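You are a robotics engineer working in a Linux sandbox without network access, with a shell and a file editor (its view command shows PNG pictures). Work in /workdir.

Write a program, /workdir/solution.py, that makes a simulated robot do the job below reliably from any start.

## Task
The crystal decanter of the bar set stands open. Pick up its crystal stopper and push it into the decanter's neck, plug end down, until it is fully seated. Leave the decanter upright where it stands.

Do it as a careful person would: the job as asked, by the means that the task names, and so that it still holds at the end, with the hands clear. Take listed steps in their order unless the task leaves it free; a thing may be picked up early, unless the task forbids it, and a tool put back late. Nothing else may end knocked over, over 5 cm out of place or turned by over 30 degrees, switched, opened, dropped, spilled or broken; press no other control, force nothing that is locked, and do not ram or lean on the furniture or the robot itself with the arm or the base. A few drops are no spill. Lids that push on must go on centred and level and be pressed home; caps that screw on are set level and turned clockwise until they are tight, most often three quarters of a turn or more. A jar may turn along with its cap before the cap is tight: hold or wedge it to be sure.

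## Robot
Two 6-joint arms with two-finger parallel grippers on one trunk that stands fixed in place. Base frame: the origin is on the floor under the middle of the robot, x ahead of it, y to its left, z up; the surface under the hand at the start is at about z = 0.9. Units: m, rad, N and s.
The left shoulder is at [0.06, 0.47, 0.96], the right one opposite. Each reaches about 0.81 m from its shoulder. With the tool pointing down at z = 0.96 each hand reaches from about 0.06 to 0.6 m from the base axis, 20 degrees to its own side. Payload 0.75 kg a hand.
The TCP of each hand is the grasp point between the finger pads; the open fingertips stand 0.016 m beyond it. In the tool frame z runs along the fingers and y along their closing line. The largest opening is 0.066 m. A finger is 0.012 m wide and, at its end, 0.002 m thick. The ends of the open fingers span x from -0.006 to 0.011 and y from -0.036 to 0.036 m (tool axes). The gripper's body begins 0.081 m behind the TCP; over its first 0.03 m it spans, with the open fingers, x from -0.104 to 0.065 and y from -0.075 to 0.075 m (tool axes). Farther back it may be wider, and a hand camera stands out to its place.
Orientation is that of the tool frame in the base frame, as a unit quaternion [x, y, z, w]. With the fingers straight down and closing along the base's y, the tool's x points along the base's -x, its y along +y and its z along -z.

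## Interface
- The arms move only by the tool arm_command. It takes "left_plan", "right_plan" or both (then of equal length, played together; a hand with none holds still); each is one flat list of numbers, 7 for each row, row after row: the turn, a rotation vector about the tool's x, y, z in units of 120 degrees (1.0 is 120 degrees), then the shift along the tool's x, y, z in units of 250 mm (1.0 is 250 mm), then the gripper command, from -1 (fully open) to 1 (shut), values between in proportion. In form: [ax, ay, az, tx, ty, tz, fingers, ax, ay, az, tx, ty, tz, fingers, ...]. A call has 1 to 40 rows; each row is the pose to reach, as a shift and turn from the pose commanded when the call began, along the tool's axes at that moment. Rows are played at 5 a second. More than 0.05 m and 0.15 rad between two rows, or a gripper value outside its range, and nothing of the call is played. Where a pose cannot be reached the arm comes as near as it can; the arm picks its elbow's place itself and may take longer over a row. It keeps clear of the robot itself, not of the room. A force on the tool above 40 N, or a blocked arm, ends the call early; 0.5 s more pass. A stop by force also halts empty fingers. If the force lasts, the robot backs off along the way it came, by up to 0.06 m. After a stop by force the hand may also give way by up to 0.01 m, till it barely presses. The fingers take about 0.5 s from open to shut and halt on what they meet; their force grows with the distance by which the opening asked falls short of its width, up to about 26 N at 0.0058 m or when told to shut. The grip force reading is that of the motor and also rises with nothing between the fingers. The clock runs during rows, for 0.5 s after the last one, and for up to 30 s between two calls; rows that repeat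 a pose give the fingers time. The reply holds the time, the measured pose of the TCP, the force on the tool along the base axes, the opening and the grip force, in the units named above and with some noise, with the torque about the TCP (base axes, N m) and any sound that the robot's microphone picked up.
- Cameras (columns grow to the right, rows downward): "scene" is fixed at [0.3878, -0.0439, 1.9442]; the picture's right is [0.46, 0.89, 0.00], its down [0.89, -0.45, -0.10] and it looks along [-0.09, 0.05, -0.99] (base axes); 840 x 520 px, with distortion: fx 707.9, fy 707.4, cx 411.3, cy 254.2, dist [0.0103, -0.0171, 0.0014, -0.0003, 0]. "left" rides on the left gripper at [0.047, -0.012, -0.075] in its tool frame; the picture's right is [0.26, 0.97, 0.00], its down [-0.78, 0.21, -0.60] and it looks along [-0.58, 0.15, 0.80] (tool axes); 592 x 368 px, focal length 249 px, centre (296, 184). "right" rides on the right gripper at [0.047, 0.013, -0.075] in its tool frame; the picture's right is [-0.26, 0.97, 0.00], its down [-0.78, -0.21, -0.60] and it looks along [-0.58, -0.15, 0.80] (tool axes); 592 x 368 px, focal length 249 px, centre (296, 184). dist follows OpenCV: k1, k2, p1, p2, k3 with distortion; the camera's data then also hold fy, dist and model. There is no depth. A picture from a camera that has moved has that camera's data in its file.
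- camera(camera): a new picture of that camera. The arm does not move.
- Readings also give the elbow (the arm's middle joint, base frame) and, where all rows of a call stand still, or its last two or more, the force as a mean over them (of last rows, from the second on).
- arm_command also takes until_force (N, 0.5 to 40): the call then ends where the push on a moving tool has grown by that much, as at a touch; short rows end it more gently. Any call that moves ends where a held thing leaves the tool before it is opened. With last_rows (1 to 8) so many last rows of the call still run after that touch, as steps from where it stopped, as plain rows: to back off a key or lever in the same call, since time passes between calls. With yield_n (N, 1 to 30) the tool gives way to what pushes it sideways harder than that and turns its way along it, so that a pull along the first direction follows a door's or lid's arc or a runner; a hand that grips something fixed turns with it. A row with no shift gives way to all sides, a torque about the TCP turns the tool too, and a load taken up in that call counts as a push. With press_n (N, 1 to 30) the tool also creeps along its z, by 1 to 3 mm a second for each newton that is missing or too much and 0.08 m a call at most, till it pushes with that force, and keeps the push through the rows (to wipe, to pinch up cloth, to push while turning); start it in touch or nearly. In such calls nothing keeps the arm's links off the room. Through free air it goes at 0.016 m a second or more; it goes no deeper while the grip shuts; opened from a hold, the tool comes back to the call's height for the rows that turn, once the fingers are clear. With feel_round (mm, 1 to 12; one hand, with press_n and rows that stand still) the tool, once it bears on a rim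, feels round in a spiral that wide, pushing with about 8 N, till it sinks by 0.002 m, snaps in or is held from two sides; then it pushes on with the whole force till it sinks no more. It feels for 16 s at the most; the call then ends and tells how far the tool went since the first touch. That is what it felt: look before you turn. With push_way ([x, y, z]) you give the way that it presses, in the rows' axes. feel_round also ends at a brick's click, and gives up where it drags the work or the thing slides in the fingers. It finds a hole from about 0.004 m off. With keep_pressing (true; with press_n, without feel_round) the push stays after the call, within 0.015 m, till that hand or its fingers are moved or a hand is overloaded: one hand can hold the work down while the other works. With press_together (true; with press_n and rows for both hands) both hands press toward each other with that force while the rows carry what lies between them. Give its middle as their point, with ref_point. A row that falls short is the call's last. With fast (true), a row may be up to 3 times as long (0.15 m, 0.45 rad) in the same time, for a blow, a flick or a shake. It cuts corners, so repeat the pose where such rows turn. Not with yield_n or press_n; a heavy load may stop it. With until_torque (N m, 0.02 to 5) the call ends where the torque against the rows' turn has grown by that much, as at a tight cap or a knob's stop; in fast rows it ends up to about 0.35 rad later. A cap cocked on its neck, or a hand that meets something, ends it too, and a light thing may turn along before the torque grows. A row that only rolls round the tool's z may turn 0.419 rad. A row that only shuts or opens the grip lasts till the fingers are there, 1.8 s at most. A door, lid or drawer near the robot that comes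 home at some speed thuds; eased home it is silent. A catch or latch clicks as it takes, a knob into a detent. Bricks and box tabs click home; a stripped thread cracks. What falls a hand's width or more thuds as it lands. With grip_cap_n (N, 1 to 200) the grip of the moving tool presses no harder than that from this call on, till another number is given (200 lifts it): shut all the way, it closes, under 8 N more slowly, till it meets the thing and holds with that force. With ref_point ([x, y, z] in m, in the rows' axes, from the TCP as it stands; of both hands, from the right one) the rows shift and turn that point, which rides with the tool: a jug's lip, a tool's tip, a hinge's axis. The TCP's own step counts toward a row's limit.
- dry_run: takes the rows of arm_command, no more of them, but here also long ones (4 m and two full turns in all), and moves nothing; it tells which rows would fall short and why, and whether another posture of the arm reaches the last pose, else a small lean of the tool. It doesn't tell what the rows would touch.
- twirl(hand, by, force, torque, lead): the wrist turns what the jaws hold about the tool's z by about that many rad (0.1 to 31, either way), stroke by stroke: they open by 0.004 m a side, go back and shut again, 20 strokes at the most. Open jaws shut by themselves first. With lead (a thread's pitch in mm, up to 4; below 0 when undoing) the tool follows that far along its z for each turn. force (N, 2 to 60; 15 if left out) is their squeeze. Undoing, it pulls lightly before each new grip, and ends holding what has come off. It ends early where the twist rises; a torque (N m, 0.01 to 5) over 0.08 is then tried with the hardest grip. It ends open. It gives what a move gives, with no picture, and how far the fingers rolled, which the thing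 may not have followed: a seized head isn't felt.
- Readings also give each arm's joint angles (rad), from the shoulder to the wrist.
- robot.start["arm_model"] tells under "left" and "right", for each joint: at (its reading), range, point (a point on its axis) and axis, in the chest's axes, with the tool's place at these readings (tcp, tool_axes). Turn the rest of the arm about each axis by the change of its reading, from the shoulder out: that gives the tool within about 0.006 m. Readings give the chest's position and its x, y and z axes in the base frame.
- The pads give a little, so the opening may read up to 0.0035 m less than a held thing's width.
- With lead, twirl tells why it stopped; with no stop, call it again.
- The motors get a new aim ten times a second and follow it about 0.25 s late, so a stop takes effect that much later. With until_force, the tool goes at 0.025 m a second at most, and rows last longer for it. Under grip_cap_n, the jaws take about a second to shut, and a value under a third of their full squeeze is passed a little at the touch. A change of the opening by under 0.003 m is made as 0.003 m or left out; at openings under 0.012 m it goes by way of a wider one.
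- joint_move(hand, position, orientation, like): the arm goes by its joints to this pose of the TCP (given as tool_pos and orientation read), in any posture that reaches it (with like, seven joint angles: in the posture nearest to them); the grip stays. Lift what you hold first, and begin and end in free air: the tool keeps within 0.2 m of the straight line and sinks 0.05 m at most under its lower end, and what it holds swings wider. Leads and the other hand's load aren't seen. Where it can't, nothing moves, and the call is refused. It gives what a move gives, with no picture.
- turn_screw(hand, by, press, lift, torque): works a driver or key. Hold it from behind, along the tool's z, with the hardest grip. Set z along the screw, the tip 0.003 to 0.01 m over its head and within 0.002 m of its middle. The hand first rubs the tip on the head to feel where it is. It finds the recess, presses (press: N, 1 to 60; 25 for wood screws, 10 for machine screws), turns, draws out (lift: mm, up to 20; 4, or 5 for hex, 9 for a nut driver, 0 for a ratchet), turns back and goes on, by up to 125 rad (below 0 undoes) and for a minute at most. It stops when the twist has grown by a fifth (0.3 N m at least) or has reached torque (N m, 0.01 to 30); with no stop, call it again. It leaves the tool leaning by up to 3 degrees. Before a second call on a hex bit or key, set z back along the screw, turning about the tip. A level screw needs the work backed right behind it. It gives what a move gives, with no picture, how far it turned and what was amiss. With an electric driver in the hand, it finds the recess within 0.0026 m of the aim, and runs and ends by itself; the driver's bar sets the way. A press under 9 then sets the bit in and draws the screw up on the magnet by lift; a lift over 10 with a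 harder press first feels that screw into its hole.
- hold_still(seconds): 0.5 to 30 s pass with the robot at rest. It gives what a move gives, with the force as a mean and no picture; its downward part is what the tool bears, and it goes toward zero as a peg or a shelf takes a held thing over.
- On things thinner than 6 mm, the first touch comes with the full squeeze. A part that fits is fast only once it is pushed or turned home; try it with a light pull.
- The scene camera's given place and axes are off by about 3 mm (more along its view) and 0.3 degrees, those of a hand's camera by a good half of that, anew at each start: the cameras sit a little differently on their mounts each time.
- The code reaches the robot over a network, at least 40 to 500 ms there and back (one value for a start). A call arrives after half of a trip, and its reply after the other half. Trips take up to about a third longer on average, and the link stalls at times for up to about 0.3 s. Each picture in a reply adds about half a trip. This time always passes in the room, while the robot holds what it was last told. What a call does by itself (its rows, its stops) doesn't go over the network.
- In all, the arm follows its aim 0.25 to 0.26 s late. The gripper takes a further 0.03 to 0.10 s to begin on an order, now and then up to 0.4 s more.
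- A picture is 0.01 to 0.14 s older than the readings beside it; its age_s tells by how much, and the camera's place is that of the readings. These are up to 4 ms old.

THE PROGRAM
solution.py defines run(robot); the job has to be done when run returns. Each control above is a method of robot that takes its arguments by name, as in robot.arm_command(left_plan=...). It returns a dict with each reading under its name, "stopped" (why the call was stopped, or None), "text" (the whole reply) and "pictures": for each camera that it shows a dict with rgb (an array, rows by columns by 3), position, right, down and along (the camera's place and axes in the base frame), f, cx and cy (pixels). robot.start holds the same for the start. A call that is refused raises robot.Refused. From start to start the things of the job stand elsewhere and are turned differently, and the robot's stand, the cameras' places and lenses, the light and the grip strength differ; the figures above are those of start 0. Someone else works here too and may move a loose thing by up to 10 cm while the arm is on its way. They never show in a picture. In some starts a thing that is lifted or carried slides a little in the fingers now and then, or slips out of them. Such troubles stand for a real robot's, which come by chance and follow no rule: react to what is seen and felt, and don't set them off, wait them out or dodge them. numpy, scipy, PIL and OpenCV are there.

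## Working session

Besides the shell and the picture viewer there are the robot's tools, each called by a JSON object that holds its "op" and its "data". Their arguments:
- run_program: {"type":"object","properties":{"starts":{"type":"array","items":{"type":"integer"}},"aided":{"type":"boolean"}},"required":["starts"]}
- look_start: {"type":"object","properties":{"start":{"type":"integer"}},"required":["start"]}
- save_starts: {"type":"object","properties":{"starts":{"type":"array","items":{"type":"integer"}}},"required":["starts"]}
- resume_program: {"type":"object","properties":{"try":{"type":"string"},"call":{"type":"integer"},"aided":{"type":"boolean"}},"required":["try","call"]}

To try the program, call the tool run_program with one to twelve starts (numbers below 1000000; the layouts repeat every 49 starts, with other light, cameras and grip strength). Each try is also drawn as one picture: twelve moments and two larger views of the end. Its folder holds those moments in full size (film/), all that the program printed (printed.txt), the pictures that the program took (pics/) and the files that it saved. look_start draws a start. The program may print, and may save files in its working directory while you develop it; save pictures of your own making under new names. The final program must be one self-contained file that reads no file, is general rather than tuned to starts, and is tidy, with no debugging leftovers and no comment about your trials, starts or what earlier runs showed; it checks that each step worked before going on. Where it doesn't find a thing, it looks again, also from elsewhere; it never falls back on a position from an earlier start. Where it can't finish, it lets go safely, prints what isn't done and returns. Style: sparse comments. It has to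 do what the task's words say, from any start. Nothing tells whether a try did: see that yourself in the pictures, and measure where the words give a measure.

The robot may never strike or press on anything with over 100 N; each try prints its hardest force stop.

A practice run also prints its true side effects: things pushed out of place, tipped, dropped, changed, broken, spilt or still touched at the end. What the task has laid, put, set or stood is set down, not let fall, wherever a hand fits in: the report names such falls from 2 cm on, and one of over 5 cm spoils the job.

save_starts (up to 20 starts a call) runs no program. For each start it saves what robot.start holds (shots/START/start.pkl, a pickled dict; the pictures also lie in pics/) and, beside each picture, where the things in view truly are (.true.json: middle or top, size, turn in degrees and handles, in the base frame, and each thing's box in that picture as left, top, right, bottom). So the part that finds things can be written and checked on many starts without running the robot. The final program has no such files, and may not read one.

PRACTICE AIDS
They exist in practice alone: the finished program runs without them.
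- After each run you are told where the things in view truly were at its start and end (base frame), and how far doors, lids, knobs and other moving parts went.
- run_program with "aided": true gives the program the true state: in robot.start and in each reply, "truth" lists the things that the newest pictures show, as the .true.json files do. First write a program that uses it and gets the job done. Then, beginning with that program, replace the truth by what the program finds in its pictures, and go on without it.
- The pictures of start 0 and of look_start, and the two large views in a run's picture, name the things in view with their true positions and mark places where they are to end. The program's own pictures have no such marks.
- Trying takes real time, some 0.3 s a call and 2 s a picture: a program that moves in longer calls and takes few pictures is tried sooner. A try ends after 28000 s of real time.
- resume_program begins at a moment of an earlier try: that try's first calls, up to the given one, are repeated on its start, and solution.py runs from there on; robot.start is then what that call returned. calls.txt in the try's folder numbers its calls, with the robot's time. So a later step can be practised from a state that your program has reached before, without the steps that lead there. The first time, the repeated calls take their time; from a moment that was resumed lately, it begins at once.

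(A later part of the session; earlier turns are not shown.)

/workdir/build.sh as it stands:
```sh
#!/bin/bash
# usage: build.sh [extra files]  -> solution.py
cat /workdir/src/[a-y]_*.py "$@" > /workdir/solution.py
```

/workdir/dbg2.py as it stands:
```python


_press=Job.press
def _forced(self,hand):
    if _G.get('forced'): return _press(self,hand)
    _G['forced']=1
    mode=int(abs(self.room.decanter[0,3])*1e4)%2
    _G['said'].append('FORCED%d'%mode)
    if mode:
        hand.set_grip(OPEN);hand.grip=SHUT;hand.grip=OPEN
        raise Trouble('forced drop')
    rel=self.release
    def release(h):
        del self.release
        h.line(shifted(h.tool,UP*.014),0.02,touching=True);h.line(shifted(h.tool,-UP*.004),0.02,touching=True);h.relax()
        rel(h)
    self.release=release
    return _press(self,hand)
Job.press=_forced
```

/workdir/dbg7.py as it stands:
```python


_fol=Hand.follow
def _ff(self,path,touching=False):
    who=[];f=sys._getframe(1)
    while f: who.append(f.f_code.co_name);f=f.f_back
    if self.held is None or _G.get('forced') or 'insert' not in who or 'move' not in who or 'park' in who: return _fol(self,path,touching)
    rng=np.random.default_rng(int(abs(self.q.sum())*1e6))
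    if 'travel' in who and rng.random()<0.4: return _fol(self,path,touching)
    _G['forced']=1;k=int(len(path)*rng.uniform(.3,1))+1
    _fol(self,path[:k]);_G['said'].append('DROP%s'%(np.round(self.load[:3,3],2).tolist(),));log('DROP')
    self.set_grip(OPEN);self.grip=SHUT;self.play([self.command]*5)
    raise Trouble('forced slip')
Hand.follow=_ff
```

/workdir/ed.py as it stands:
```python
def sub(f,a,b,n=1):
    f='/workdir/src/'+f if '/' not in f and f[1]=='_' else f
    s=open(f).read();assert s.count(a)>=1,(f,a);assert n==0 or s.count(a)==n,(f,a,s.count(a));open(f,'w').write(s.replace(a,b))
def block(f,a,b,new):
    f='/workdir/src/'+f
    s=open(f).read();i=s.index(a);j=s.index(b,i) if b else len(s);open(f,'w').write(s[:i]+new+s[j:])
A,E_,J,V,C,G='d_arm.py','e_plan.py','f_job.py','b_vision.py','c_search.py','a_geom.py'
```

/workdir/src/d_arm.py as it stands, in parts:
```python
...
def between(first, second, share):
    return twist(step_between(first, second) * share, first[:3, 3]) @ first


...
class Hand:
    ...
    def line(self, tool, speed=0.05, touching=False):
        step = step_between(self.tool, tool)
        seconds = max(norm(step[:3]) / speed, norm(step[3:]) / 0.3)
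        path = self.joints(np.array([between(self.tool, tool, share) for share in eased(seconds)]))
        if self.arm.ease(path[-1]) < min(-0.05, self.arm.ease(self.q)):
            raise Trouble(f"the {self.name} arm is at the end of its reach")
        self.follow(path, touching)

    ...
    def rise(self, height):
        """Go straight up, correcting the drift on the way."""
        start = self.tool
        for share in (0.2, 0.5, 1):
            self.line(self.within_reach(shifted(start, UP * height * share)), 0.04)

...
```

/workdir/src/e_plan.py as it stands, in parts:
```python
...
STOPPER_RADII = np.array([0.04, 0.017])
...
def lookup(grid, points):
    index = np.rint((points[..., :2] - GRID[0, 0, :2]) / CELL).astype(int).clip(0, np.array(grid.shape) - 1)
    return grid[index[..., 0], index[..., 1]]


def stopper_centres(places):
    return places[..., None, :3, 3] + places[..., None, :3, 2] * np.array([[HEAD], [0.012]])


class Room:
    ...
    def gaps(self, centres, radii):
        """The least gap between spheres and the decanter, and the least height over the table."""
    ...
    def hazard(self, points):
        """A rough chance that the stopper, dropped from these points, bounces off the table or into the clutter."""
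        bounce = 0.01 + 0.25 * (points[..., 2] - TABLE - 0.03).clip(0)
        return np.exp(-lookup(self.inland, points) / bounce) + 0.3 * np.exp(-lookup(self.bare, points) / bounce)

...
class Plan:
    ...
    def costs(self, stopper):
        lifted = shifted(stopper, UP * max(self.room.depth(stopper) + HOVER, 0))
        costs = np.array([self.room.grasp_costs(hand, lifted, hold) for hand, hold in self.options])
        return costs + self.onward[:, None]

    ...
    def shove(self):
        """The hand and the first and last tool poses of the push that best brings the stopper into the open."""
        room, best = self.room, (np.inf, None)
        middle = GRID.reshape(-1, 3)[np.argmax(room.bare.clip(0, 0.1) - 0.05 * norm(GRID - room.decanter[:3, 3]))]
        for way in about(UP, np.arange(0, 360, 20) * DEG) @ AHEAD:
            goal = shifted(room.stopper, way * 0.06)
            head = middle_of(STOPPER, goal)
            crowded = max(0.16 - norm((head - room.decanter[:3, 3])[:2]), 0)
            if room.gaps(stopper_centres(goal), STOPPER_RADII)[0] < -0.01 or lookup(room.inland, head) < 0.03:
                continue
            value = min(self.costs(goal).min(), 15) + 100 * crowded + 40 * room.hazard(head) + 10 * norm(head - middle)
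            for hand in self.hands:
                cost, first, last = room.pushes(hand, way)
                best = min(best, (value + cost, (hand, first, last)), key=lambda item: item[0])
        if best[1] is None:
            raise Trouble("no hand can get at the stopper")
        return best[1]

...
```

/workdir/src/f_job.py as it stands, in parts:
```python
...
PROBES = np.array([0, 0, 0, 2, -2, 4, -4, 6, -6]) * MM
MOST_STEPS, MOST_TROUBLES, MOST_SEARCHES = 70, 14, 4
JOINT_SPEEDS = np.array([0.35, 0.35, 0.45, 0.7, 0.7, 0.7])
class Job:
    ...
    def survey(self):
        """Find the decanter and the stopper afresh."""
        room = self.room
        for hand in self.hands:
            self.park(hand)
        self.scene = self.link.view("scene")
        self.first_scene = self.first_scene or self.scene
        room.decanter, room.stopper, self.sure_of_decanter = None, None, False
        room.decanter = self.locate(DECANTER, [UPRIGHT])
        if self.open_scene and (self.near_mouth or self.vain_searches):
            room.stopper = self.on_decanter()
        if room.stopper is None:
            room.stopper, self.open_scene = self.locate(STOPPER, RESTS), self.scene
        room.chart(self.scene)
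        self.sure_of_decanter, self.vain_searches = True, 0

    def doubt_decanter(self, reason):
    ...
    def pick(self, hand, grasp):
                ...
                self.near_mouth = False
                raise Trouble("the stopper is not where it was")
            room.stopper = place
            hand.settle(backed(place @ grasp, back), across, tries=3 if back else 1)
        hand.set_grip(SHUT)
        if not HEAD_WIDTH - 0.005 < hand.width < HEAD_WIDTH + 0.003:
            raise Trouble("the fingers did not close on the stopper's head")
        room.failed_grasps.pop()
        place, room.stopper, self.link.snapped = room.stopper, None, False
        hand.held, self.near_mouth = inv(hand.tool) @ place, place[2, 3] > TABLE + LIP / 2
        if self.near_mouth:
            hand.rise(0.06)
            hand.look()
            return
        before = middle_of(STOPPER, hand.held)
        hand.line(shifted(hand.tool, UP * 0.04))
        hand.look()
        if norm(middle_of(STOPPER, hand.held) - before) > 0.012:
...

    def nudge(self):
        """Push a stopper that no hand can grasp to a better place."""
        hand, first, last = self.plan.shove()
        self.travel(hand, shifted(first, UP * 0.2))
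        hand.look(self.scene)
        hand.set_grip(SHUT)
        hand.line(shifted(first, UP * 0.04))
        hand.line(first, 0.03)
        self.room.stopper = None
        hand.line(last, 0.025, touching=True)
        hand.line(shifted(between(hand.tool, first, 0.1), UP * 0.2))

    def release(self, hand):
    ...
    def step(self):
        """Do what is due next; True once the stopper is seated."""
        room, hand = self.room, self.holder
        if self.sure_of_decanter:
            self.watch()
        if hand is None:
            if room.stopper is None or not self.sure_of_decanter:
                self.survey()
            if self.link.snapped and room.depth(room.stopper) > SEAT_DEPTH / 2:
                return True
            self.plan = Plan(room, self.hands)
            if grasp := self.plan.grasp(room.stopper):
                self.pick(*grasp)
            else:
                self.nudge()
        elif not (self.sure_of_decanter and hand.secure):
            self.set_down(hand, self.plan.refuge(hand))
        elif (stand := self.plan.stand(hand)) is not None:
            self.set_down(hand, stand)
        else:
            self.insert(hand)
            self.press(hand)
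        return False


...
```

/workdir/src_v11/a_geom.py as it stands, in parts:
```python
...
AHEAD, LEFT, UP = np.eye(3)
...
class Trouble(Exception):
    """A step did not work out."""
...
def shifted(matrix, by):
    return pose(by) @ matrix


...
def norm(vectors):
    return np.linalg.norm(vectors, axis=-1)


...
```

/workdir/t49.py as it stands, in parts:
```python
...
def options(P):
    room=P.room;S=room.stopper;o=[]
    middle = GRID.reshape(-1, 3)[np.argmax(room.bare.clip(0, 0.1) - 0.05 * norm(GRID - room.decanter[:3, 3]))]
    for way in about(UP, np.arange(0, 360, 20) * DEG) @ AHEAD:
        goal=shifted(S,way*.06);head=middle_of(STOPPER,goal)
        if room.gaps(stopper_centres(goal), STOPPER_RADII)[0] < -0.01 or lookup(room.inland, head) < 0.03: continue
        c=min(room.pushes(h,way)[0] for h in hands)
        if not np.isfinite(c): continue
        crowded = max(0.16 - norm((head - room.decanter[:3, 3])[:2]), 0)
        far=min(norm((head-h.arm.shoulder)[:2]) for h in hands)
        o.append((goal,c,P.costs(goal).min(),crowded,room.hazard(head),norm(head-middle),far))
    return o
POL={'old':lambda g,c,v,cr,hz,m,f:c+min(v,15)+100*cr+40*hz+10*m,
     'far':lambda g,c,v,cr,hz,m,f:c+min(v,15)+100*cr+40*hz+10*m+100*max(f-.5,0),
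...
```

```bash
cd /workdir && pkill -f t49; cat > /tmp/e.py <<'E'
from ed import *
sub(E_,'''            crowded = max(0.16 - norm((head - room.decanter[:3, 3])[:2]), 0)
            if room.gaps(stopper_centres(goal), STOPPER_RADII)[0] < -0.01 or lookup(room.inland, head) < 0.03:
                continue
            value = min(self.costs(goal).min(), 15) + 100 * crowded + 40 * room.hazard(head) + 10 * norm(head - middle)
''','''            if room.gaps(stopper_centres(goal), STOPPER_RADII)[0] < -0.01 or lookup(room.inland, head) < 0.03:
                continue
            crowded = max(0.16 - norm((head - room.decanter[:3, 3])[:2]), 0)
            remote = max(min(norm((head - hand.arm.shoulder)[:2]) for hand in self.hands) - 0.5, 0)
            value = min(self.costs(goal).min(), 15) + 100 * (crowded + remote)
            value += 40 * room.hazard(head) + 10 * norm(head - middle)
''')
sub(J,'MOST_STEPS, MOST_TROUBLES, MOST_SEARCHES = 70, 14, 4','MOST_STEPS, MOST_TROUBLES, MOST_SEARCHES = 90, 20, 4')
E
PYTHONPATH=. python /tmp/e.py; ./build.sh dbg.py dbg7.py;  awk 'length>120' src/*.py
```

```text
(no output)
```

{"op": "run_program", "data": {"starts": [12,43,47,14,30,44,11,24,27,23,25,1], "aided": true}}

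```text
start 12: the program ran to its end; ended at 1397 s after 497 calls; force stops 0; side effects: decanter/cap broken; picture: runs/057_start12/film.png
truly, at the start (base frame, m): crystal decanter middle [0.422, -0.058, 0.994], turned 88.0 degrees; crystal stopper middle [0.43, 0.15, 0.932], turned -90.0 degrees
truly, at the end (base frame, m): crystal decanter middle [0.422, -0.058, 0.994], turned 88.0 degrees; sticky notes middle [0.585, 0.355, 0.905], turned -108.0 degrees
truly, parts that move: tablet lid turns from 0 (shut) to 126 (open) degrees: 126.5 at the start, 126.5 to 126.5 on the way, 126.5 at the end
sur; picL; setL; picR; insR; DROP[0.37, -0.03, 1.1]; Trouble: forced slip.; sur; Trouble: the stopper can't be found.; sur; on_; Trouble: the stopper can't be found.; sur; on_; Trouble: the stopper can't be found.; sur; on_; Trouble: the stopper can't be found.; Not done: the stopper is not seated in the decanter. | ([0.398, 0.121, 0.952], 2)

start 43: the program ran to its end; ended at 807 s after 378 calls; force stops 0; side effects: none; picture: runs/057_start43/film.png
truly, at the start (base frame, m): crystal decanter middle [0.434, -0.085, 0.994], turned -3.0 degrees; crystal stopper middle [0.43, 0.1, 0.932], turned -90.0 degrees; felt buffing block middle [0.625, 0.415, 0.916], turned -15.0 degrees; sticky notes middle [0.585, 0.305, 0.905], turned -108.0 degrees
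truly, at the end (base frame, m): crystal decanter middle [0.434, -0.085, 0.994], turned -3.0 degrees; crystal stopper middle [0.434, -0.085, 1.099], turned -146.0 degrees
truly, parts that move: tablet lid turns from 0 (shut) to 126 (open) degrees: 126.5 at the start, 126.5 to 126.5 on the way, 126.5 at the end
sur; picL; Trouble: the stopper slid in the fingers.; sur; picL; setL; Trouble: the stopper slipped out of the fingers.; sur; picL; setL; Trouble: the stopper slipped out of the fingers.; sur; picL; setL; sur; picL; setL; Trouble: the stopper slipped out of the fingers.; sur; picL; Trouble: the stopper slid in the fingers.; sur; picL; setL; picR; insR; DROP[0.37, 0.01, 1.07]; thud; Trouble: forced slip.; sur; nud; sur; picL; setL; sur; picR; Trouble: the stopper slid in the fingers.; sur; picR; insR; Trouble: the stopper slipped out of the fingers.; sur; picR; insR; v; preR; on_; The stopper is seated. | ([0.434, -0.085, 1.099], 0)

start 47: the program ran to its end; ended at 263 s after 125 calls; force stops 0; side effects: none; picture: runs/057_start47/film.png
truly, at the start (base frame, m): crystal decanter middle [0.377, -0.111, 0.994], turned 80.0 degrees; sticky notes middle [0.535, 0.355, 0.905], turned -108.0 degrees; felt buffing block middle [0.575, 0.465, 0.916], turned -15.0 degrees; crystal stopper middle [0.38, 0.15, 0.932], turned -90.0 degrees
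truly, at the end (base frame, m): crystal decanter middle [0.377, -0.111, 0.994], turned 80.0 degrees; crystal stopper middle [0.377, -0.111, 1.099], turned -155.0 degrees; sticky notes middle [0.535, 0.355, 0.905], turned -108.0 degrees; felt buffing block middle [0.575, 0.465, 0.916], turned -15.0 degrees
truly, parts that move: tablet lid turns from 0 (shut) to 126 (open) degrees: 126.5 at the start, 126.5 to 126.5 on the way, 126.5 at the end
sur; picL; setL; picR; insR; DROP[0.36, 0.03, 1.02]; thud; Trouble: forced slip.; sur; picL; setL; picR; insR; v; preR; on_; The stopper is seated. | ([0.377, -0.111, 1.099], 0)

start 14: the program ran to its end; ended at 232 s after 111 calls; force stops 0; side effects: none; picture: runs/057_start14/film.png
truly, at the start (base frame, m): crystal decanter middle [0.383, -0.056, 0.994], turned -68.0 degrees; crystal stopper middle [0.38, 0.1, 0.932], turned -90.0 degrees; sticky notes middle [0.535, 0.305, 0.905], turned -108.0 degrees; stoneware mug middle [0.632, 0.193, 0.955], turned -90.0 degrees
truly, at the end (base frame, m): crystal decanter middle [0.383, -0.056, 0.994], turned -68.0 degrees; felt buffing block middle [0.575, 0.415, 0.916], turned -15.0 degrees; sticky notes middle [0.535, 0.305, 0.905], turned -108.0 degrees; crystal stopper middle [0.383, -0.056, 1.099], turned -149.0 degrees
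truly, parts that move: tablet lid turns from 0 (shut) to 126 (open) degrees: 126.5 at the start, 126.5 to 126.5 on the way, 126.5 at the end
sur; picL; insL; DROP[0.4, 0.03, 1.12]; thud; Trouble: forced slip.; sur; on_; picL; setL; sur; picL; insL; v; preL; on_; The stopper is seated. | ([0.383, -0.056, 1.099], 0)

start 30: the program ran to its end; ended at 1266 s after 476 calls; force stops 0; side effects: decanter/cap on the floor; picture: runs/057_start30/film.png
truly, at the start (base frame, m): crystal decanter middle [0.439, -0.092, 0.994], turned -42.0 degrees; crystal stopper middle [0.48, 0.2, 0.932], turned -90.0 degrees; sticky notes middle [0.635, 0.405, 0.905], turned -108.0 degrees; felt buffing block middle [0.675, 0.515, 0.916], turned -15.0 degrees
truly, at the end (base frame, m): crystal decanter middle [0.439, -0.092, 0.994], turned -42.0 degrees
truly, parts that move: tablet lid turns from 0 (shut) to 126 (open) degrees: 126.5 at the start, 126.5 to 126.5 on the way, 126.5 at the end; glass cleaner trigger turns from 0 (shut) to 20 (open) degrees: -0 at the start, -0 to -0 on the way, -0 at the end
sur; picL; setL; picR; insR; DROP[0.38, -0.08, 1.12]; thud; Trouble: forced slip.; sur; on_; Trouble: the stopper can't be found.; sur; on_; Trouble: the stopper can't be found.; sur; on_; Trouble: the stopper can't be found.; sur; on_; Trouble: the stopper can't be found.; Not done: the stopper is not seated in the decanter. | ([0.371, -0.075, 1.153], 15)

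start 44: the program ran to its end; ended at 852 s after 307 calls; force stops 0; side effects: none; picture: runs/057_start44/film.png
truly, at the start (base frame, m): crystal decanter middle [0.424, -0.112, 0.994], turned 164.0 degrees; crystal stopper middle [0.48, 0.1, 0.932], turned -90.0 degrees
truly, at the end (base frame, m): crystal decanter middle [0.424, -0.112, 0.994], turned 164.0 degrees
truly, parts that move: tablet lid turns from 0 (shut) to 126 (open) degrees: 126.5 at the start, 126.5 to 126.5 on the way, 126.5 at the end; escape key slides from 0 (shut) to 2 (open) mm: -0 at the start, -0 to -0 on the way, -0 at the end; one key slides from 0 (shut) to 2 (open) mm: -0 at the start, -0 to -0 on the way, -0 at the end; two key slides from 0 (shut) to 2 (open) mm: -0 at the start, -0 to -0 on the way, -0 at the end
sur; picL; setL; picR; insR; DROP[0.46, -0.11, 1.12]; thud; Trouble: forced slip.; sur; on_; nud; Trouble: the right arm is at the end of its reach.; sur; on_; nud; Trouble: the right arm is at the end of its reach.; sur; on_; nud; Trouble: the left arm is at the end of its reach.; sur; on_; nud; Trouble: no hand can get at the stopper.; sur; on_; nud; Trouble: no hand can get at the stopper.; sur; on_; nud; Trouble: no hand can get at the stopper.; sur; on_; nud; Trouble: no hand can get at the stopper.; sur; on_; nud; Trouble: no hand can get at the stopper.; sur; on_; nud; Trouble: no hand can get at the stopper.; sur; on_; nud; Trouble: no hand can get at the stopper.; sur; on_; nud; Trouble: no hand can get at the stopper.; sur; on_; nud; Trouble: no hand can get at the stopper.; sur; on_; nud; Trouble: no hand can get at the stopper.; sur; on_; nud; Trouble: no hand can get at the stopper.; sur; on_; nud; Trouble: no hand can get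 at the stopper.; sur; on_; nud; Trouble: no hand can get at the stopper.; sur; on_; nud; Trouble: no hand can get at the stopper.; sur; on_; nud; Trouble: no hand can get at the stopper.; sur; on_; nud; Trouble: no hand can get at the stopper.; Not done: the stopper is not seated in the decanter. | ([0.512, -0.063, 0.924], 65)

start 11: the program ran to its end; ended at 257 s after 134 calls; force stops 0; side effects: none; picture: runs/057_start11/film.png
truly, at the start (base frame, m): crystal decanter middle [0.446, -0.086, 0.994], turned 24.0 degrees; crystal stopper middle [0.48, 0.2, 0.932], turned -90.0 degrees; sticky notes middle [0.635, 0.405, 0.905], turned -108.0 degrees; felt buffing block middle [0.675, 0.515, 0.916], turned -15.0 degrees
truly, at the end (base frame, m): crystal decanter middle [0.446, -0.086, 0.994], turned 24.0 degrees; crystal stopper middle [0.446, -0.086, 1.099], turned 135.0 degrees
truly, parts that move: tablet lid turns from 0 (shut) to 126 (open) degrees: 126.5 at the start, 126.5 to 126.5 on the way, 126.5 at the end
sur; picL; setL; picR; insR; DROP[0.44, -0.09, 1.12]; thud; Trouble: forced slip.; sur; on_; picR; setR; sur; picR; insR; v; preR; on_; The stopper is seated. | ([0.446, -0.086, 1.099], 0)

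start 24: the program ran to its end; ended at 316 s after 176 calls; force stops 0; side effects: none; picture: runs/057_start24/film.png
truly, at the start (base frame, m): crystal decanter middle [0.446, -0.082, 0.994], turned -115.0 degrees; crystal stopper middle [0.48, 0.2, 0.932], turned -90.0 degrees; sticky notes middle [0.635, 0.405, 0.905], turned -108.0 degrees; felt buffing block middle [0.675, 0.515, 0.916], turned -15.0 degrees
truly, at the end (base frame, m): crystal decanter middle [0.446, -0.082, 0.994], turned -116.0 degrees; crystal stopper middle [0.446, -0.082, 1.099], turned 51.0 degrees
truly, parts that move: tablet lid turns from 0 (shut) to 126 (open) degrees: 126.5 at the start, 126.5 to 126.5 on the way, 126.5 at the end
sur; picL; setL; picR; insR; Trouble: the stopper slipped out of the fingers.; sur; picL; setL; sur; picR; insR; Trouble: the right arm is at the end of its reach.; setR; picR; insR; v; v; v; v; preR; on_; The stopper is seated. | ([0.446, -0.082, 1.099], 0)

start 27: the program ran to its end; ended at 290 s after 156 calls; force stops 0; side effects: none; picture: runs/057_start27/film.png
truly, at the start (base frame, m): crystal decanter middle [0.422, -0.143, 0.994], turned -43.0 degrees; crystal stopper middle [0.48, 0.15, 0.932], turned -90.0 degrees
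truly, at the end (base frame, m): crystal decanter middle [0.422, -0.143, 0.994], turned -42.0 degrees; crystal stopper middle [0.422, -0.143, 1.099], turned -79.0 degrees
truly, parts that move: tablet lid turns from 0 (shut) to 126 (open) degrees: 126.5 at the start, 126.5 to 126.5 on the way, 126.5 at the end
sur; picL; setL; picR; insR; Trouble: the stopper slipped out of the fingers.; sur; picL; setL; sur; picL; setL; picR; insR; v; preR; on_; The stopper is seated. | ([0.422, -0.143, 1.099], 0)

start 23: the program ran to its end; ended at 305 s after 139 calls; force stops 0; side effects: none; picture: runs/057_start23/film.png
truly, at the start (base frame, m): crystal decanter middle [0.472, -0.02, 0.994], turned 15.0 degrees; crystal stopper middle [0.43, 0.15, 0.932], turned -90.0 degrees
truly, at the end (base frame, m): crystal decanter middle [0.472, -0.02, 0.994], turned 14.0 degrees
truly, parts that move: tablet lid turns from 0 (shut) to 126 (open) degrees: 126.5 at the start, 126.5 to 126.5 on the way, 126.5 at the end
sur; picL; insL; Trouble: the stopper slipped out of the fingers.; sur; nud; sur; picL; setL; picR; insR; DROP[0.36, -0.02, 1.12]; thud; Trouble: forced slip.; sur; picR; insR; v; preR; on_; The stopper is seated. | ([0.472, -0.02, 1.099], 0)

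start 25: the program ran to its end; ended at 1240 s after 416 calls; force stops 0; side effects: decanter/cap on the floor; picture: runs/057_start25/film.png
truly, at the start (base frame, m): crystal decanter middle [0.492, -0.063, 0.994], turned 159.0 degrees
truly, at the end (base frame, m): crystal decanter middle [0.492, -0.063, 0.994], turned 159.0 degrees
truly, parts that move: tablet lid turns from 0 (shut) to 126 (open) degrees: 126.5 at the start, 126.5 to 126.5 on the way, 126.5 at the end
sur; picL; setL; picR; insR; DROP[0.43, -0.05, 1.12]; thud; Trouble: forced slip.; sur; on_; Trouble: the stopper can't be found.; sur; on_; Trouble: the stopper can't be found.; sur; on_; Trouble: the stopper can't be found.; sur; on_; Trouble: the stopper can't be found.; Not done: the stopper is not seated in the decanter. | ([0.427, -0.041, 1.141], 5)

start 1: the program ran to its end; ended at 369 s after 172 calls; force stops 0; side effects: none; picture: runs/057_start1/film.png
truly, at the start (base frame, m): crystal decanter middle [0.37, -0.059, 0.994], turned 14.0 degrees; sticky notes middle [0.585, 0.355, 0.905], turned -108.0 degrees; felt buffing block middle [0.625, 0.465, 0.916], turned -15.0 degrees; crystal stopper middle [0.43, 0.15, 0.932], turned -90.0 degrees
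truly, at the end (base frame, m): crystal decanter middle [0.37, -0.059, 0.994], turned 14.0 degrees; crystal stopper middle [0.37, -0.059, 1.099], turned -60.0 degrees; sticky notes middle [0.585, 0.355, 0.905], turned -108.0 degrees
truly, parts that move: tablet lid turns from 0 (shut) to 126 (open) degrees: 126.5 at the start, 126.5 to 126.5 on the way, 126.5 at the end
sur; picL; insL; DROP[0.38, 0.04, 1.12]; thud; Trouble: forced slip.; sur; on_; picL; setL; picL; insL; v; preL; on_; The stopper is seated. | ([0.37, -0.059, 1.099], 0)
```

```bash
cd /workdir && grep -v tile runs/057_start24/log.txt | cut -c1-190 | awk '/== insert/{n++} n>=2' | head -75; grep -v tile runs/057_start24/log.txt | grep "== pick"
```

```text
== insert t 213.4 call 112 right
    TRUE sto [0.381, -0.055, 1.133] y52.0 t1 dec [0.446, -0.082, 0.994] y-115.0 t0
  look right placed [ 0.   0.2 -0.   0.   0.  -0. ] held 0.34 d [ 3.7 -0.1  8.6] [ 0.4 -4.5  0.2] at [ 382.7  -55.3 1098.9]
  fit insert D 0.41 [444.8 -82.1 900. ] d [-2.2 -0.5  0.   0.   0.   0. ]
    call 117 t 227.1 [0.4278, -0.1005, 1.1791] [-17.4, -15.5, -19.7] 0.0604 elbow 0.787 follow<_ff<move 
    TRUE sto [0.431, -0.092, 1.146] y45.0 t1 dec [0.446, -0.082, 0.994] y-115.0 t0
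  look right - [0. 0. 0. 0. 0. 0.] held 0.39 d [ 2.6 -0.1  4.6] [-0.1 -0.9 -0. ] at [ 433.4  -92.8 1111.6]
  fit line_up D 0.38 [447.2 -82.2 897.7] d [ 2.5 -0.1 -2.3  0.   0.   0. ]
  fit line_up D 0.24 [447.6 -82.2 897.7] d [0.4 0.  0.  0.  0.  0. ]
Trouble: the right arm is at the end of its reach.
    TRUE sto [0.433, -0.094, 1.15] y45.0 t2 dec [0.446, -0.082, 0.994] y-115.0 t0
== set_down t 229.0 call 120 right (array([ 430., -210.,  900.]), 0)
    TRUE sto [0.432, -0.209, 0.999] y45.0 t1 dec [0.446, -0.082, 0.994] y-115.0 t0
  look right placed [-0.2  1.   1.4 -0.1 -0.2  0.2] held 0.40 d [0.1 0.1 0.4] [-0.1 -0.3  0. ] at [ 434.2 -207.4  966.2]
    call 124 t 239.2 [0.4314, -0.2175, 0.9664] [4.4, 3.0, 15.1] 0.0604 elbow 1.901 follow<_ff<line 
    call 126 t 242.6 [0.4313, -0.2178, 0.9664] [5.4, 4.1, 0.0] 0.066 elbow 1.902 set_grip<release<lower 
    call 127 t 244.1 [0.4304, -0.2187, 0.9747] [-1.0, 0.5, -9.2] 0.066 elbow 1.885 follow<_ff<line 
    call 128 t 245.5 [0.4308, -0.219, 0.9888] [-0.6, -0.7, -8.9] 0.066 elbow 1.857 follow<_ff<line 
    call 129 t 247.1 [0.4295, -0.2157, 1.0097] [1.8, -0.4, -7.8] 0.066 elbow 1.805 follow<_ff<line 
    call 130 t 248.9 [0.4181, -0.2235, 1.0371] [-0.2, 1.5, -7.9] 0.066 elbow 1.791 follow<_ff<line 
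    TRUE sto [0.43, -0.21, 0.932] y44.0 t0 dec [0.446, -0.082, 0.994] y-115.0 t0
== pick t 248.9 call 131 right (array([ 0. ,  0. , 48.7]), 145)
  look right placed [-0.2  0.5  0.2  0.  -0.   0. ]
  fit pick S 0.41 [ 431.1 -209.9  900. ] d [ 1.1  0.1  0.   0.   0.  -1.5]
  settle 1 [ 1.  -0.3  0.3  0.  -0.  -0.1]
  look right placed [ 0.2 -0.4  0.2 -0.  -0.  -0. ]
  fit pick S 0.41 [ 430.9 -209.5  900. ] d [-0.2  0.3  0.   0.   0.   0.6]
  settle 3 [-1.9  1.  -0.5 -0.2 -0.6 -0.5]
  look right - [0. 0. 0. 0. 0. 0.]
  fit pick S 0.40 [ 431.5 -208.8  899.1] d [ 0.6  0.8 -0.9  0.   0.   0.3]
  settle 1 [ 2.8  1.1  0.7 -0.3  0.4  0.1]
    TRUE sto [0.431, -0.209, 0.966] y44.0 t1 dec [0.446, -0.082, 0.994] y-115.0 t0
  look right - [0. 0. 0. 0. 0. 0.] held 0.37 d [-0.8  1.   0.5] [-0.8 -0.3 -0.9] at [ 431.4 -208.5  933.2]
== insert t 267.3 call 145 right
    call 146 t 272.5 [0.4215, -0.1962, 1.165] [-14.0, -11.1, -16.7] 0.0602 elbow 1.044 follow<_ff<move 
    TRUE sto [0.423, -0.194, 1.149] y37.0 t14 dec [0.446, -0.082, 0.994] y-115.0 t0
  look right placed [-0.3  0.  -0.7 -0.   0.1 -0.1] held 0.38 d [-0.1 -0.3  0. ] [-0.2  0.1  0.4] at [ 417.6 -198.4 1116.5]
  fit insert D 0.34 [447.1 -80.9 897.7] d [-0.4  1.2  0.   0.   0.   0. ]
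    call 149 t 275.3 [0.4433, -0.0845, 1.1611] [-15.3, -15.0, -14.5] 0.0602 elbow 0.902 follow<_ff<move 
    TRUE sto [0.445, -0.076, 1.145] y49.0 t1 dec [0.446, -0.082, 0.994] y-115.0 t0
  look right - [0. 0. 0. 0. 0. 0.] held 0.34 d [ 0.1  0.4 -0.1] [0.4 0.  0.1] at [ 446.2  -76.7 1111.3]
  fit line_up D 0.38 [447.1 -81.1 897.9] d [-0.  -0.2  0.2  0.   0.   0. ]
  fit line_up D 0.43 [447.1 -81.1 897.9] d [ 0. -0.  0.  0.  0.  0.]
    call 151 t 277.1 [0.4464, -0.089, 1.144] [18.4, 17.1, 11.3] 0.0602 elbow 0.998 follow<_ff<line 
    call 152 t 278.2 [0.4445, -0.0902, 1.1473] [20.5, 14.9, 9.9] 0.0602 elbow 1.016 follow<_ff<line 
    call 153 t 279.5 [0.4427, -0.0904, 1.1516] [-13.7, -13.0, -14.2] 0.0602 elbow 1.002 follow<_ff<line 
  settle 3 [ 0.1  0.7 -3.4  0.1 -0.1 -0.1]
    TRUE sto [0.444, -0.082, 1.135] y49.0 t1 dec [0.446, -0.082, 0.994] y-115.0 t0
  look right - [0. 0. 0. 0. 0. 0.] held 0.34 d [-0.   0.   0.1] [ 0.3 -0.1  0.2] at [ 445.6  -82.2 1101.6]
  fit line_up D 0.36 [447.3 -81.1 898.1] d [0.2 0.  0.1 0.  0.  0. ]
  fit line_up D 0.37 [448.1 -80.8 898.1] d [0.7 0.3 0.  0.  0.  0. ]
  settle 3 [ 1.1 -1.4  2.5  0.1  0.4  0.3]
    call 158 t 285.8 [0.4475, -0.0896, 1.1369] [17.6, 12.8, 13.7] 0.0602 elbow 1.091 follow<_ff<line 
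    call 159 t 287.6 [0.4476, -0.0894, 1.1368] [12.4, 9.9, 19.3] 0.0602 elbow 1.096 follow<_ff<line 
    call 160 t 289.3 [0.4459, -0.0903, 1.1517] [-14.6, -14.2, -15.6] 0.0604 elbow 0.988 follow<_ff<line 
    TRUE sto [0.448, -0.081, 1.13] y50.0 t4 dec [0.446, -0.082, 0.994] y-116.0 t0
  look right - [0. 0. 0. 0. 0. 0.] held 0.39 d [ 2.9 -0.1  3.4] [-0.1 -4.   0.2] at [ 450.7  -79.7 1097.3]
  fit line_up D 0.35 [447.5 -81.2 898.5] d [-0.3 -0.2  0.   0.   0.   0. ]
    call 162 t 291.0 [0.4443, -0.0887, 1.1486] [-16.7, -16.3, -16.8] 0.0604 elbow 0.874 follow<_ff<line 
  settle 1 [-0.   0.2 -0.5  0.1 -0.1  0.1]
    call 163 t 293.4 [0.4454, -0.0881, 1.1418] [16.5, 15.3, 15.6] 0.0604 elbow 0.958 follow<_ff<line 
    call 164 t 295.2 [0.4449, -0.0883, 1.1318] [-0.1, -1.7, 1.1] 0.0604 elbow 0.958 follow<_ff<line 
== press t 295.2 call 164 right
    call 165 t 297.0 [0.4456, -0.0879, 1.1222] [13.9, 11.4, 13.1] 0.0604 elbow 1.023 follow<_ff<line 
    call 166 t 300.3 [0.4443, -0.0911, 1.1201] [-8.8, -8.1, -10.2] 0.0602 elbow 1.169 bear_down<press<g heard: snap | stopped in row 13 (right hand): the force on the tool changed by as much
    call 167 t 302.1 [0.4436, -0.0921, 1.1196] [-10.0, -8.7, -9.4] 0.066 elbow 1.168 set_grip<release<press 
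    call 168 t 303.6 [0.443, -0.093, 1.1257] [-14.0, -12.6, -12.2] 0.066 elbow 1.127 follow<_ff<line 
    call 169 t 305.2 [0.4426, -0.0914, 1.1415] [-15.7, -12.8, -11.7] 0.066 elbow 1.056 follow<_ff<line 
    call 170 t 306.8 [0.4432, -0.0914, 1.1649] [-15.4, -13.7, -14.6] 0.066 elbow 0.937 follow<_ff<line 
    call 171 t 308.4 [0.4315, -0.1037, 1.1861] [-1.8, -0.6, -8.9] 0.066 elbow 0.913 follow<_ff<line 
== on_decanter t 308.4 call 171
    TRUE sto [0.446, -0.082, 1.099] y51.0 t0 dec [0.446, -0.082, 0.994] y-116.0 t0
    call 173 t 311.0 [0.3875, -0.1428, 1.1765] [14.7, 11.4, 11.7] 0.066 elbow 1.192 follow<_ff<move 
  look right placed [ 0.1  0.3 -0.5 -0.   0.1 -0. ]
  on_decanter 0.40 gl 1.00 depth 21.8 lean 0.3 [ 446.5  -81.7 1065.7    0.3    0.1   50.1]
== pick t 22.4 call 10 left (array([ 0. ,  0. , 48.7]), 155)
== pick t 59.5 call 34 right (array([ 0. ,  0. , 48.7]), 135)
== pick t 120.4 call 64 left (array([ 0. ,  0. , 48.7]), 70)
== pick t 181.6 call 96 right (array([-0. , -0. , 48.7]), 145)
== pick t 248.9 call 131 right (array([ 0. ,  0. , 48.7]), 145)
```

```bash
cd /workdir && cat > /tmp/e.py <<'E'
from ed import *
sub(J,'''        hand.line(shifted(between(hand.tool, first, 0.1), UP * 0.2))
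''','''        hand.line(between(hand.tool, first, 0.1), touching=True)
        hand.rise(0.2)
''')
sub(J,'''        self.sure_of_decanter, self.vain_searches = True, 0
''','''        self.sure_of_decanter = True
''')
sub(J,'''        place, room.stopper, self.link.snapped = room.stopper, None, False
''','''        place, room.stopper, self.link.snapped, self.vain_searches = room.stopper, None, False, 0
''')
sub(J,'''    def nudge(self):
        """Push a stopper that no hand can grasp to a better place."""
        hand, first, last = self.plan.shove()
''','''    def nudge(self, hand, first, last):
        """Push a stopper that no hand can grasp to a better place."""
''')
sub(J,'''            else:
                self.nudge()
''','''            elif push := self.plan.shove():
                self.nudge(*push)
            else:
                self.vain_searches += 1
                raise Trouble("no hand can get at the stopper")
''')
sub(E_,'''        if best[1] is None:
            raise Trouble("no hand can get at the stopper")
''','')
sub(E_,'''"""The hand and the first and last tool poses of the push that best brings the stopper into the open."""''','''"""The hand and the end poses of the push that best brings the stopper into the open, or None."""''')
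sub(J,'= 90, 20, 4','= 90, 20, 5')
E
PYTHONPATH=. python /tmp/e.py; ./build.sh dbg.py dbg2.py;  awk 'length>120' src/*.py; cat dbg3.py
```

```text
_pick,_insert,_unc=Job.pick,Job.insert,uncovered
def _mode(self):
    return _G.setdefault('mode',(0,2,2,3,3,1)[int(abs(self.room.decanter[0,3])*1e5)%6])
def _fp(self,hand,grasp):
    m=_mode(self)
    if m<2 and not _G.get('forced'):
        _G['forced']=1;a=self.room.decanter[1,3]*1e4
        self.room.stopper=shifted(self.room.stopper,np.array([np.cos(a),abs(np.sin(a)),0])*(0.022,0.06)[m]);_G['said'].append('FORCED%d'%m)
    return _pick(self,hand,grasp)
def _fi(self,hand):
    if _mode(self)==3 and not _G.get('forced'):
        _G['forced']=1;a=self.room.decanter[1,3]*1e4
        self.room.decanter=shifted(self.room.decanter,np.array([np.cos(a),np.sin(a),0])*0.018);_G['said'].append('FORCED3')
    return _insert(self,hand)
def uncovered(*a):
    j=_G['job'];u=_unc(*a);log('  uncovered %.3f'%u)
    if _mode(j)==2 and j.holder and not _G.get('forced'):
        _G['forced']=1;_G['said'].append('FORCED2');return 1
    return u
Job.pick,Job.insert=_fp,_fi
```

{"op": "run_program", "data": {"starts": [7,3,10,20,28,35,40,45], "aided": true}}

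```text
start 7: the program ran to its end; ended at 567 s after 249 calls; force stops 0; side effects: none; picture: runs/058_start7/film.png
truly, at the start (base frame, m): crystal decanter middle [0.409, -0.085, 0.994], turned -173.0 degrees; crystal stopper middle [0.38, 0.2, 0.932], turned -90.0 degrees
truly, at the end (base frame, m): crystal decanter middle [0.408, -0.085, 0.994], turned -173.0 degrees; sticky notes middle [0.535, 0.405, 0.905], turned -108.0 degrees; crystal stopper middle [0.408, -0.085, 1.099], turned -130.0 degrees
truly, parts that move: tablet lid turns from 0 (shut) to 126 (open) degrees: 126.5 at the start, 126.5 to 126.5 on the way, 126.5 at the end
sur; picL; Trouble: the stopper slid in the fingers.; sur; picL; setL; picR; setR; sur; picR; setR; picR; Trouble: the stopper slipped out of the fingers.; sur; picR; insR; v; FORCED0; preR; pop; on_; picR; insR; v; v; v; v; v; preR; on_; The stopper is seated. | ([0.408, -0.085, 1.099], 0)

start 3: the program ran to its end; ended at 177 s after 92 calls; force stops 0; side effects: none; picture: runs/058_start3/film.png
truly, at the start (base frame, m): crystal decanter middle [0.503, 0.041, 0.994], turned 45.0 degrees; crystal stopper middle [0.48, 0.2, 0.932], turned -90.0 degrees
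truly, at the end (base frame, m): crystal decanter middle [0.503, 0.041, 0.994], turned 45.0 degrees
truly, parts that move: tablet lid turns from 0 (shut) to 126 (open) degrees: 126.5 at the start, 126.5 to 126.5 on the way, 126.5 at the end
sur; picL; insL; v; FORCED1; Trouble: forced drop.; sur; on_; picL; insL; v; preL; on_; The stopper is seated. | ([0.503, 0.041, 1.099], 0)

start 10: the program ran to its end; ended at 134 s after 82 calls; force stops 0; side effects: none; picture: runs/058_start10/film.png
truly, at the start (base frame, m): crystal decanter middle [0.378, -0.076, 0.994], turned 175.0 degrees; felt buffing block middle [0.625, 0.415, 0.916], turned -15.0 degrees; sticky notes middle [0.585, 0.305, 0.905], turned -108.0 degrees; crystal stopper middle [0.43, 0.1, 0.932], turned -90.0 degrees
truly, at the end (base frame, m): crystal decanter middle [0.378, -0.076, 0.994], turned 175.0 degrees; crystal stopper middle [0.378, -0.076, 1.099], turned -40.0 degrees
truly, parts that move: tablet lid turns from 0 (shut) to 126 (open) degrees: 126.5 at the start, 126.5 to 126.5 on the way, 126.5 at the end
sur; picL; insL; v; FORCED1; Trouble: forced drop.; sur; on_; picR; insR; v; preR; on_; The stopper is seated. | ([0.378, -0.076, 1.099], 0)

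start 20: the program ran to its end; ended at 146 s after 89 calls; force stops 0; side effects: none; picture: runs/058_start20/film.png
truly, at the start (base frame, m): crystal decanter middle [0.312, -0.052, 0.994], turned -100.0 degrees; crystal stopper middle [0.38, 0.1, 0.932], turned -90.0 degrees; cut glass tumbler middle [0.628, -0.324, 0.958], turned -69.0 degrees; leather coaster middle [0.631, -0.325, 0.911], turned -90.0 degrees; sticky notes middle [0.535, 0.305, 0.905], turned -108.0 degrees; stoneware mug middle [0.632, 0.193, 0.955], turned -90.0 degrees
truly, at the end (base frame, m): crystal decanter middle [0.312, -0.052, 0.994], turned -100.0 degrees; crystal stopper middle [0.312, -0.052, 1.099], turned -119.0 degrees
truly, parts that move: tablet lid turns from 0 (shut) to 126 (open) degrees: 126.5 at the start, 126.5 to 126.5 on the way, 126.5 at the end
sur; picL; insL; v; FORCED1; Trouble: forced drop.; sur; on_; picR; insR; v; v; v; preR; on_; The stopper is seated. | ([0.312, -0.052, 1.099], 0)

start 28: the program ran to its end; ended at 153 s after 88 calls; force stops 0; side effects: none; picture: runs/058_start28/film.png
truly, at the start (base frame, m): crystal decanter middle [0.456, -0.03, 0.994], turned 134.0 degrees; crystal stopper middle [0.43, 0.15, 0.932], turned -90.0 degrees
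truly, at the end (base frame, m): crystal decanter middle [0.456, -0.03, 0.994], turned 134.0 degrees
truly, parts that move: tablet lid turns from 0 (shut) to 126 (open) degrees: 126.5 at the start, 126.5 to 126.5 on the way, 126.5 at the end
sur; picL; insL; v; FORCED1; Trouble: forced drop.; sur; on_; picR; insR; v; preR; on_; The stopper is seated. | ([0.456, -0.03, 1.099], 0)

start 35: the program ran to its end; ended at 221 s after 111 calls; force stops 0; side effects: none; picture: runs/058_start35/film.png
truly, at the start (base frame, m): crystal decanter middle [0.373, -0.159, 0.994], turned 156.0 degrees; sticky notes middle [0.535, 0.355, 0.905], turned -108.0 degrees; felt buffing block middle [0.575, 0.465, 0.916], turned -15.0 degrees; crystal stopper middle [0.38, 0.15, 0.932], turned -90.0 degrees; cut glass tumbler middle [0.628, -0.274, 0.958], turned -69.0 degrees; leather coaster middle [0.63, -0.275, 0.911], turned -90.0 degrees
truly, at the end (base frame, m): crystal decanter middle [0.373, -0.159, 0.994], turned 157.0 degrees; crystal stopper middle [0.373, -0.159, 1.099], turned -146.0 degrees; sticky notes middle [0.535, 0.355, 0.905], turned -108.0 degrees; felt buffing block middle [0.575, 0.465, 0.916], turned -15.0 degrees
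truly, parts that move: tablet lid turns from 0 (shut) to 126 (open) degrees: 126.5 at the start, 126.5 to 126.5 on the way, 126.5 at the end
sur; picL; setL; picR; insR; v; FORCED1; Trouble: forced drop.; sur; on_; picR; insR; v; v; preR; on_; The stopper is seated. | ([0.373, -0.159, 1.099], 0)

start 40: the program ran to its end; ended at 209 s after 114 calls; force stops 0; side effects: none; picture: runs/058_start40/film.png
truly, at the start (base frame, m): crystal decanter middle [0.359, -0.136, 0.994], turned 124.0 degrees; crystal stopper middle [0.43, 0.1, 0.932], turned -90.0 degrees; felt buffing block middle [0.625, 0.415, 0.916], turned -15.0 degrees; sticky notes middle [0.585, 0.305, 0.905], turned -108.0 degrees
truly, at the end (base frame, m): crystal decanter middle [0.359, -0.136, 0.994], turned 124.0 degrees; crystal stopper middle [0.359, -0.136, 1.099], turned -119.0 degrees
truly, parts that move: tablet lid turns from 0 (shut) to 126 (open) degrees: 126.5 at the start, 126.5 to 126.5 on the way, 126.5 at the end
sur; picL; setL; picR; insR; v; FORCED0; preR; pop; on_; picR; insR; v; preR; on_; The stopper is seated. | ([0.359, -0.136, 1.099], 0)

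start 45: the program ran to its end; ended at 156 s after 88 calls; force stops 0; side effects: none; picture: runs/058_start45/film.png
truly, at the start (base frame, m): crystal decanter middle [0.349, -0.203, 0.994], turned 114.0 degrees; felt buffing block middle [0.575, 0.415, 0.916], turned -15.0 degrees; sticky notes middle [0.535, 0.305, 0.905], turned -108.0 degrees; crystal stopper middle [0.38, 0.1, 0.932], turned -90.0 degrees; granite tooling slab middle [0.605, 0.625, 0.92], turned -90.0 degrees
truly, at the end (base frame, m): crystal decanter middle [0.348, -0.204, 0.994], turned 116.0 degrees; crystal stopper middle [0.348, -0.204, 1.099], turned -154.0 degrees; felt buffing block middle [0.575, 0.415, 0.916], turned -15.0 degrees; sticky notes middle [0.535, 0.305, 0.905], turned -108.0 degrees
truly, parts that move: tablet lid turns from 0 (shut) to 126 (open) degrees: 126.5 at the start, 126.5 to 126.5 on the way, 126.5 at the end
sur; picR; insR; v; FORCED0; preR; pop; on_; picR; insR; v; preR; on_; The stopper is seated. | ([0.348, -0.204, 1.099], 0)
```

```bash
cd /workdir && ls && cat build.sh && wc -l src/*.py && cp -r src src_v12
```

```text
__pycache__
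build.sh
cams7.pkl
cand0.pkl
cand1.pkl
crop.py
dbg.py
dbg2.py
dbg3.py
dbg4.py
dbg5.py
dbg6.py
dbg7.py
dev.py
ed.py
feat0.npy
feat1.npy
final_v1.py
fing.py
fing2.py
fing3.py
fitshape.py
fitshape2.py
ins.py
kin.py
lib0.py
medcams.pkl
o0.txt
o1.txt
o_new.pkl
o_old.pkl
pics
prof.py
rel.py
replay.py
runs
sheet.py
shots
slips.py
solution.py
src
src_v0
src_v1
src_v10
src_v11
src_v2
src_v3
src_v4
src_v5
src_v6
src_v7
src_v8
src_v9
start0
summ.py
t1.py
t10.py
t11.py
t12.py
t13.py
t14.py
t15.py
t16.py
t17.py
t18.py
t19.py
t2.py
t20.py
t21.py
t22.py
t23.py
t24.py
t25.py
t26.py
t3.py
t30.py
t31.py
t32.py
t33.py
t34.py
t35.py
t36.py
t37.py
t38.py
t39.py
t4.py
t40.py
t41.py
t42.py
t43.py
t44.py
t45.py
t46.py
t47.py
t48.py
t49.py
t5.py
t6.py
t7.py
t8.py
t9.py
tiles.py
vis0.py
vis1.py
x1.py
x10.py
x11.py
x2.py
x3.py
x4.py
x5.py
x6.py
x7.py
x8.py
x9.py
xh.py
#!/bin/bash
# usage: build.sh [extra files]  -> solution.py
cat /workdir/src/[a-y]_*.py "$@" > /workdir/solution.py
  129 src/a_geom.py
  213 src/b_vision.py
  169 src/c_search.py
  286 src/d_arm.py
  285 src/e_plan.py
  326 src/f_job.py
 1408 total
```

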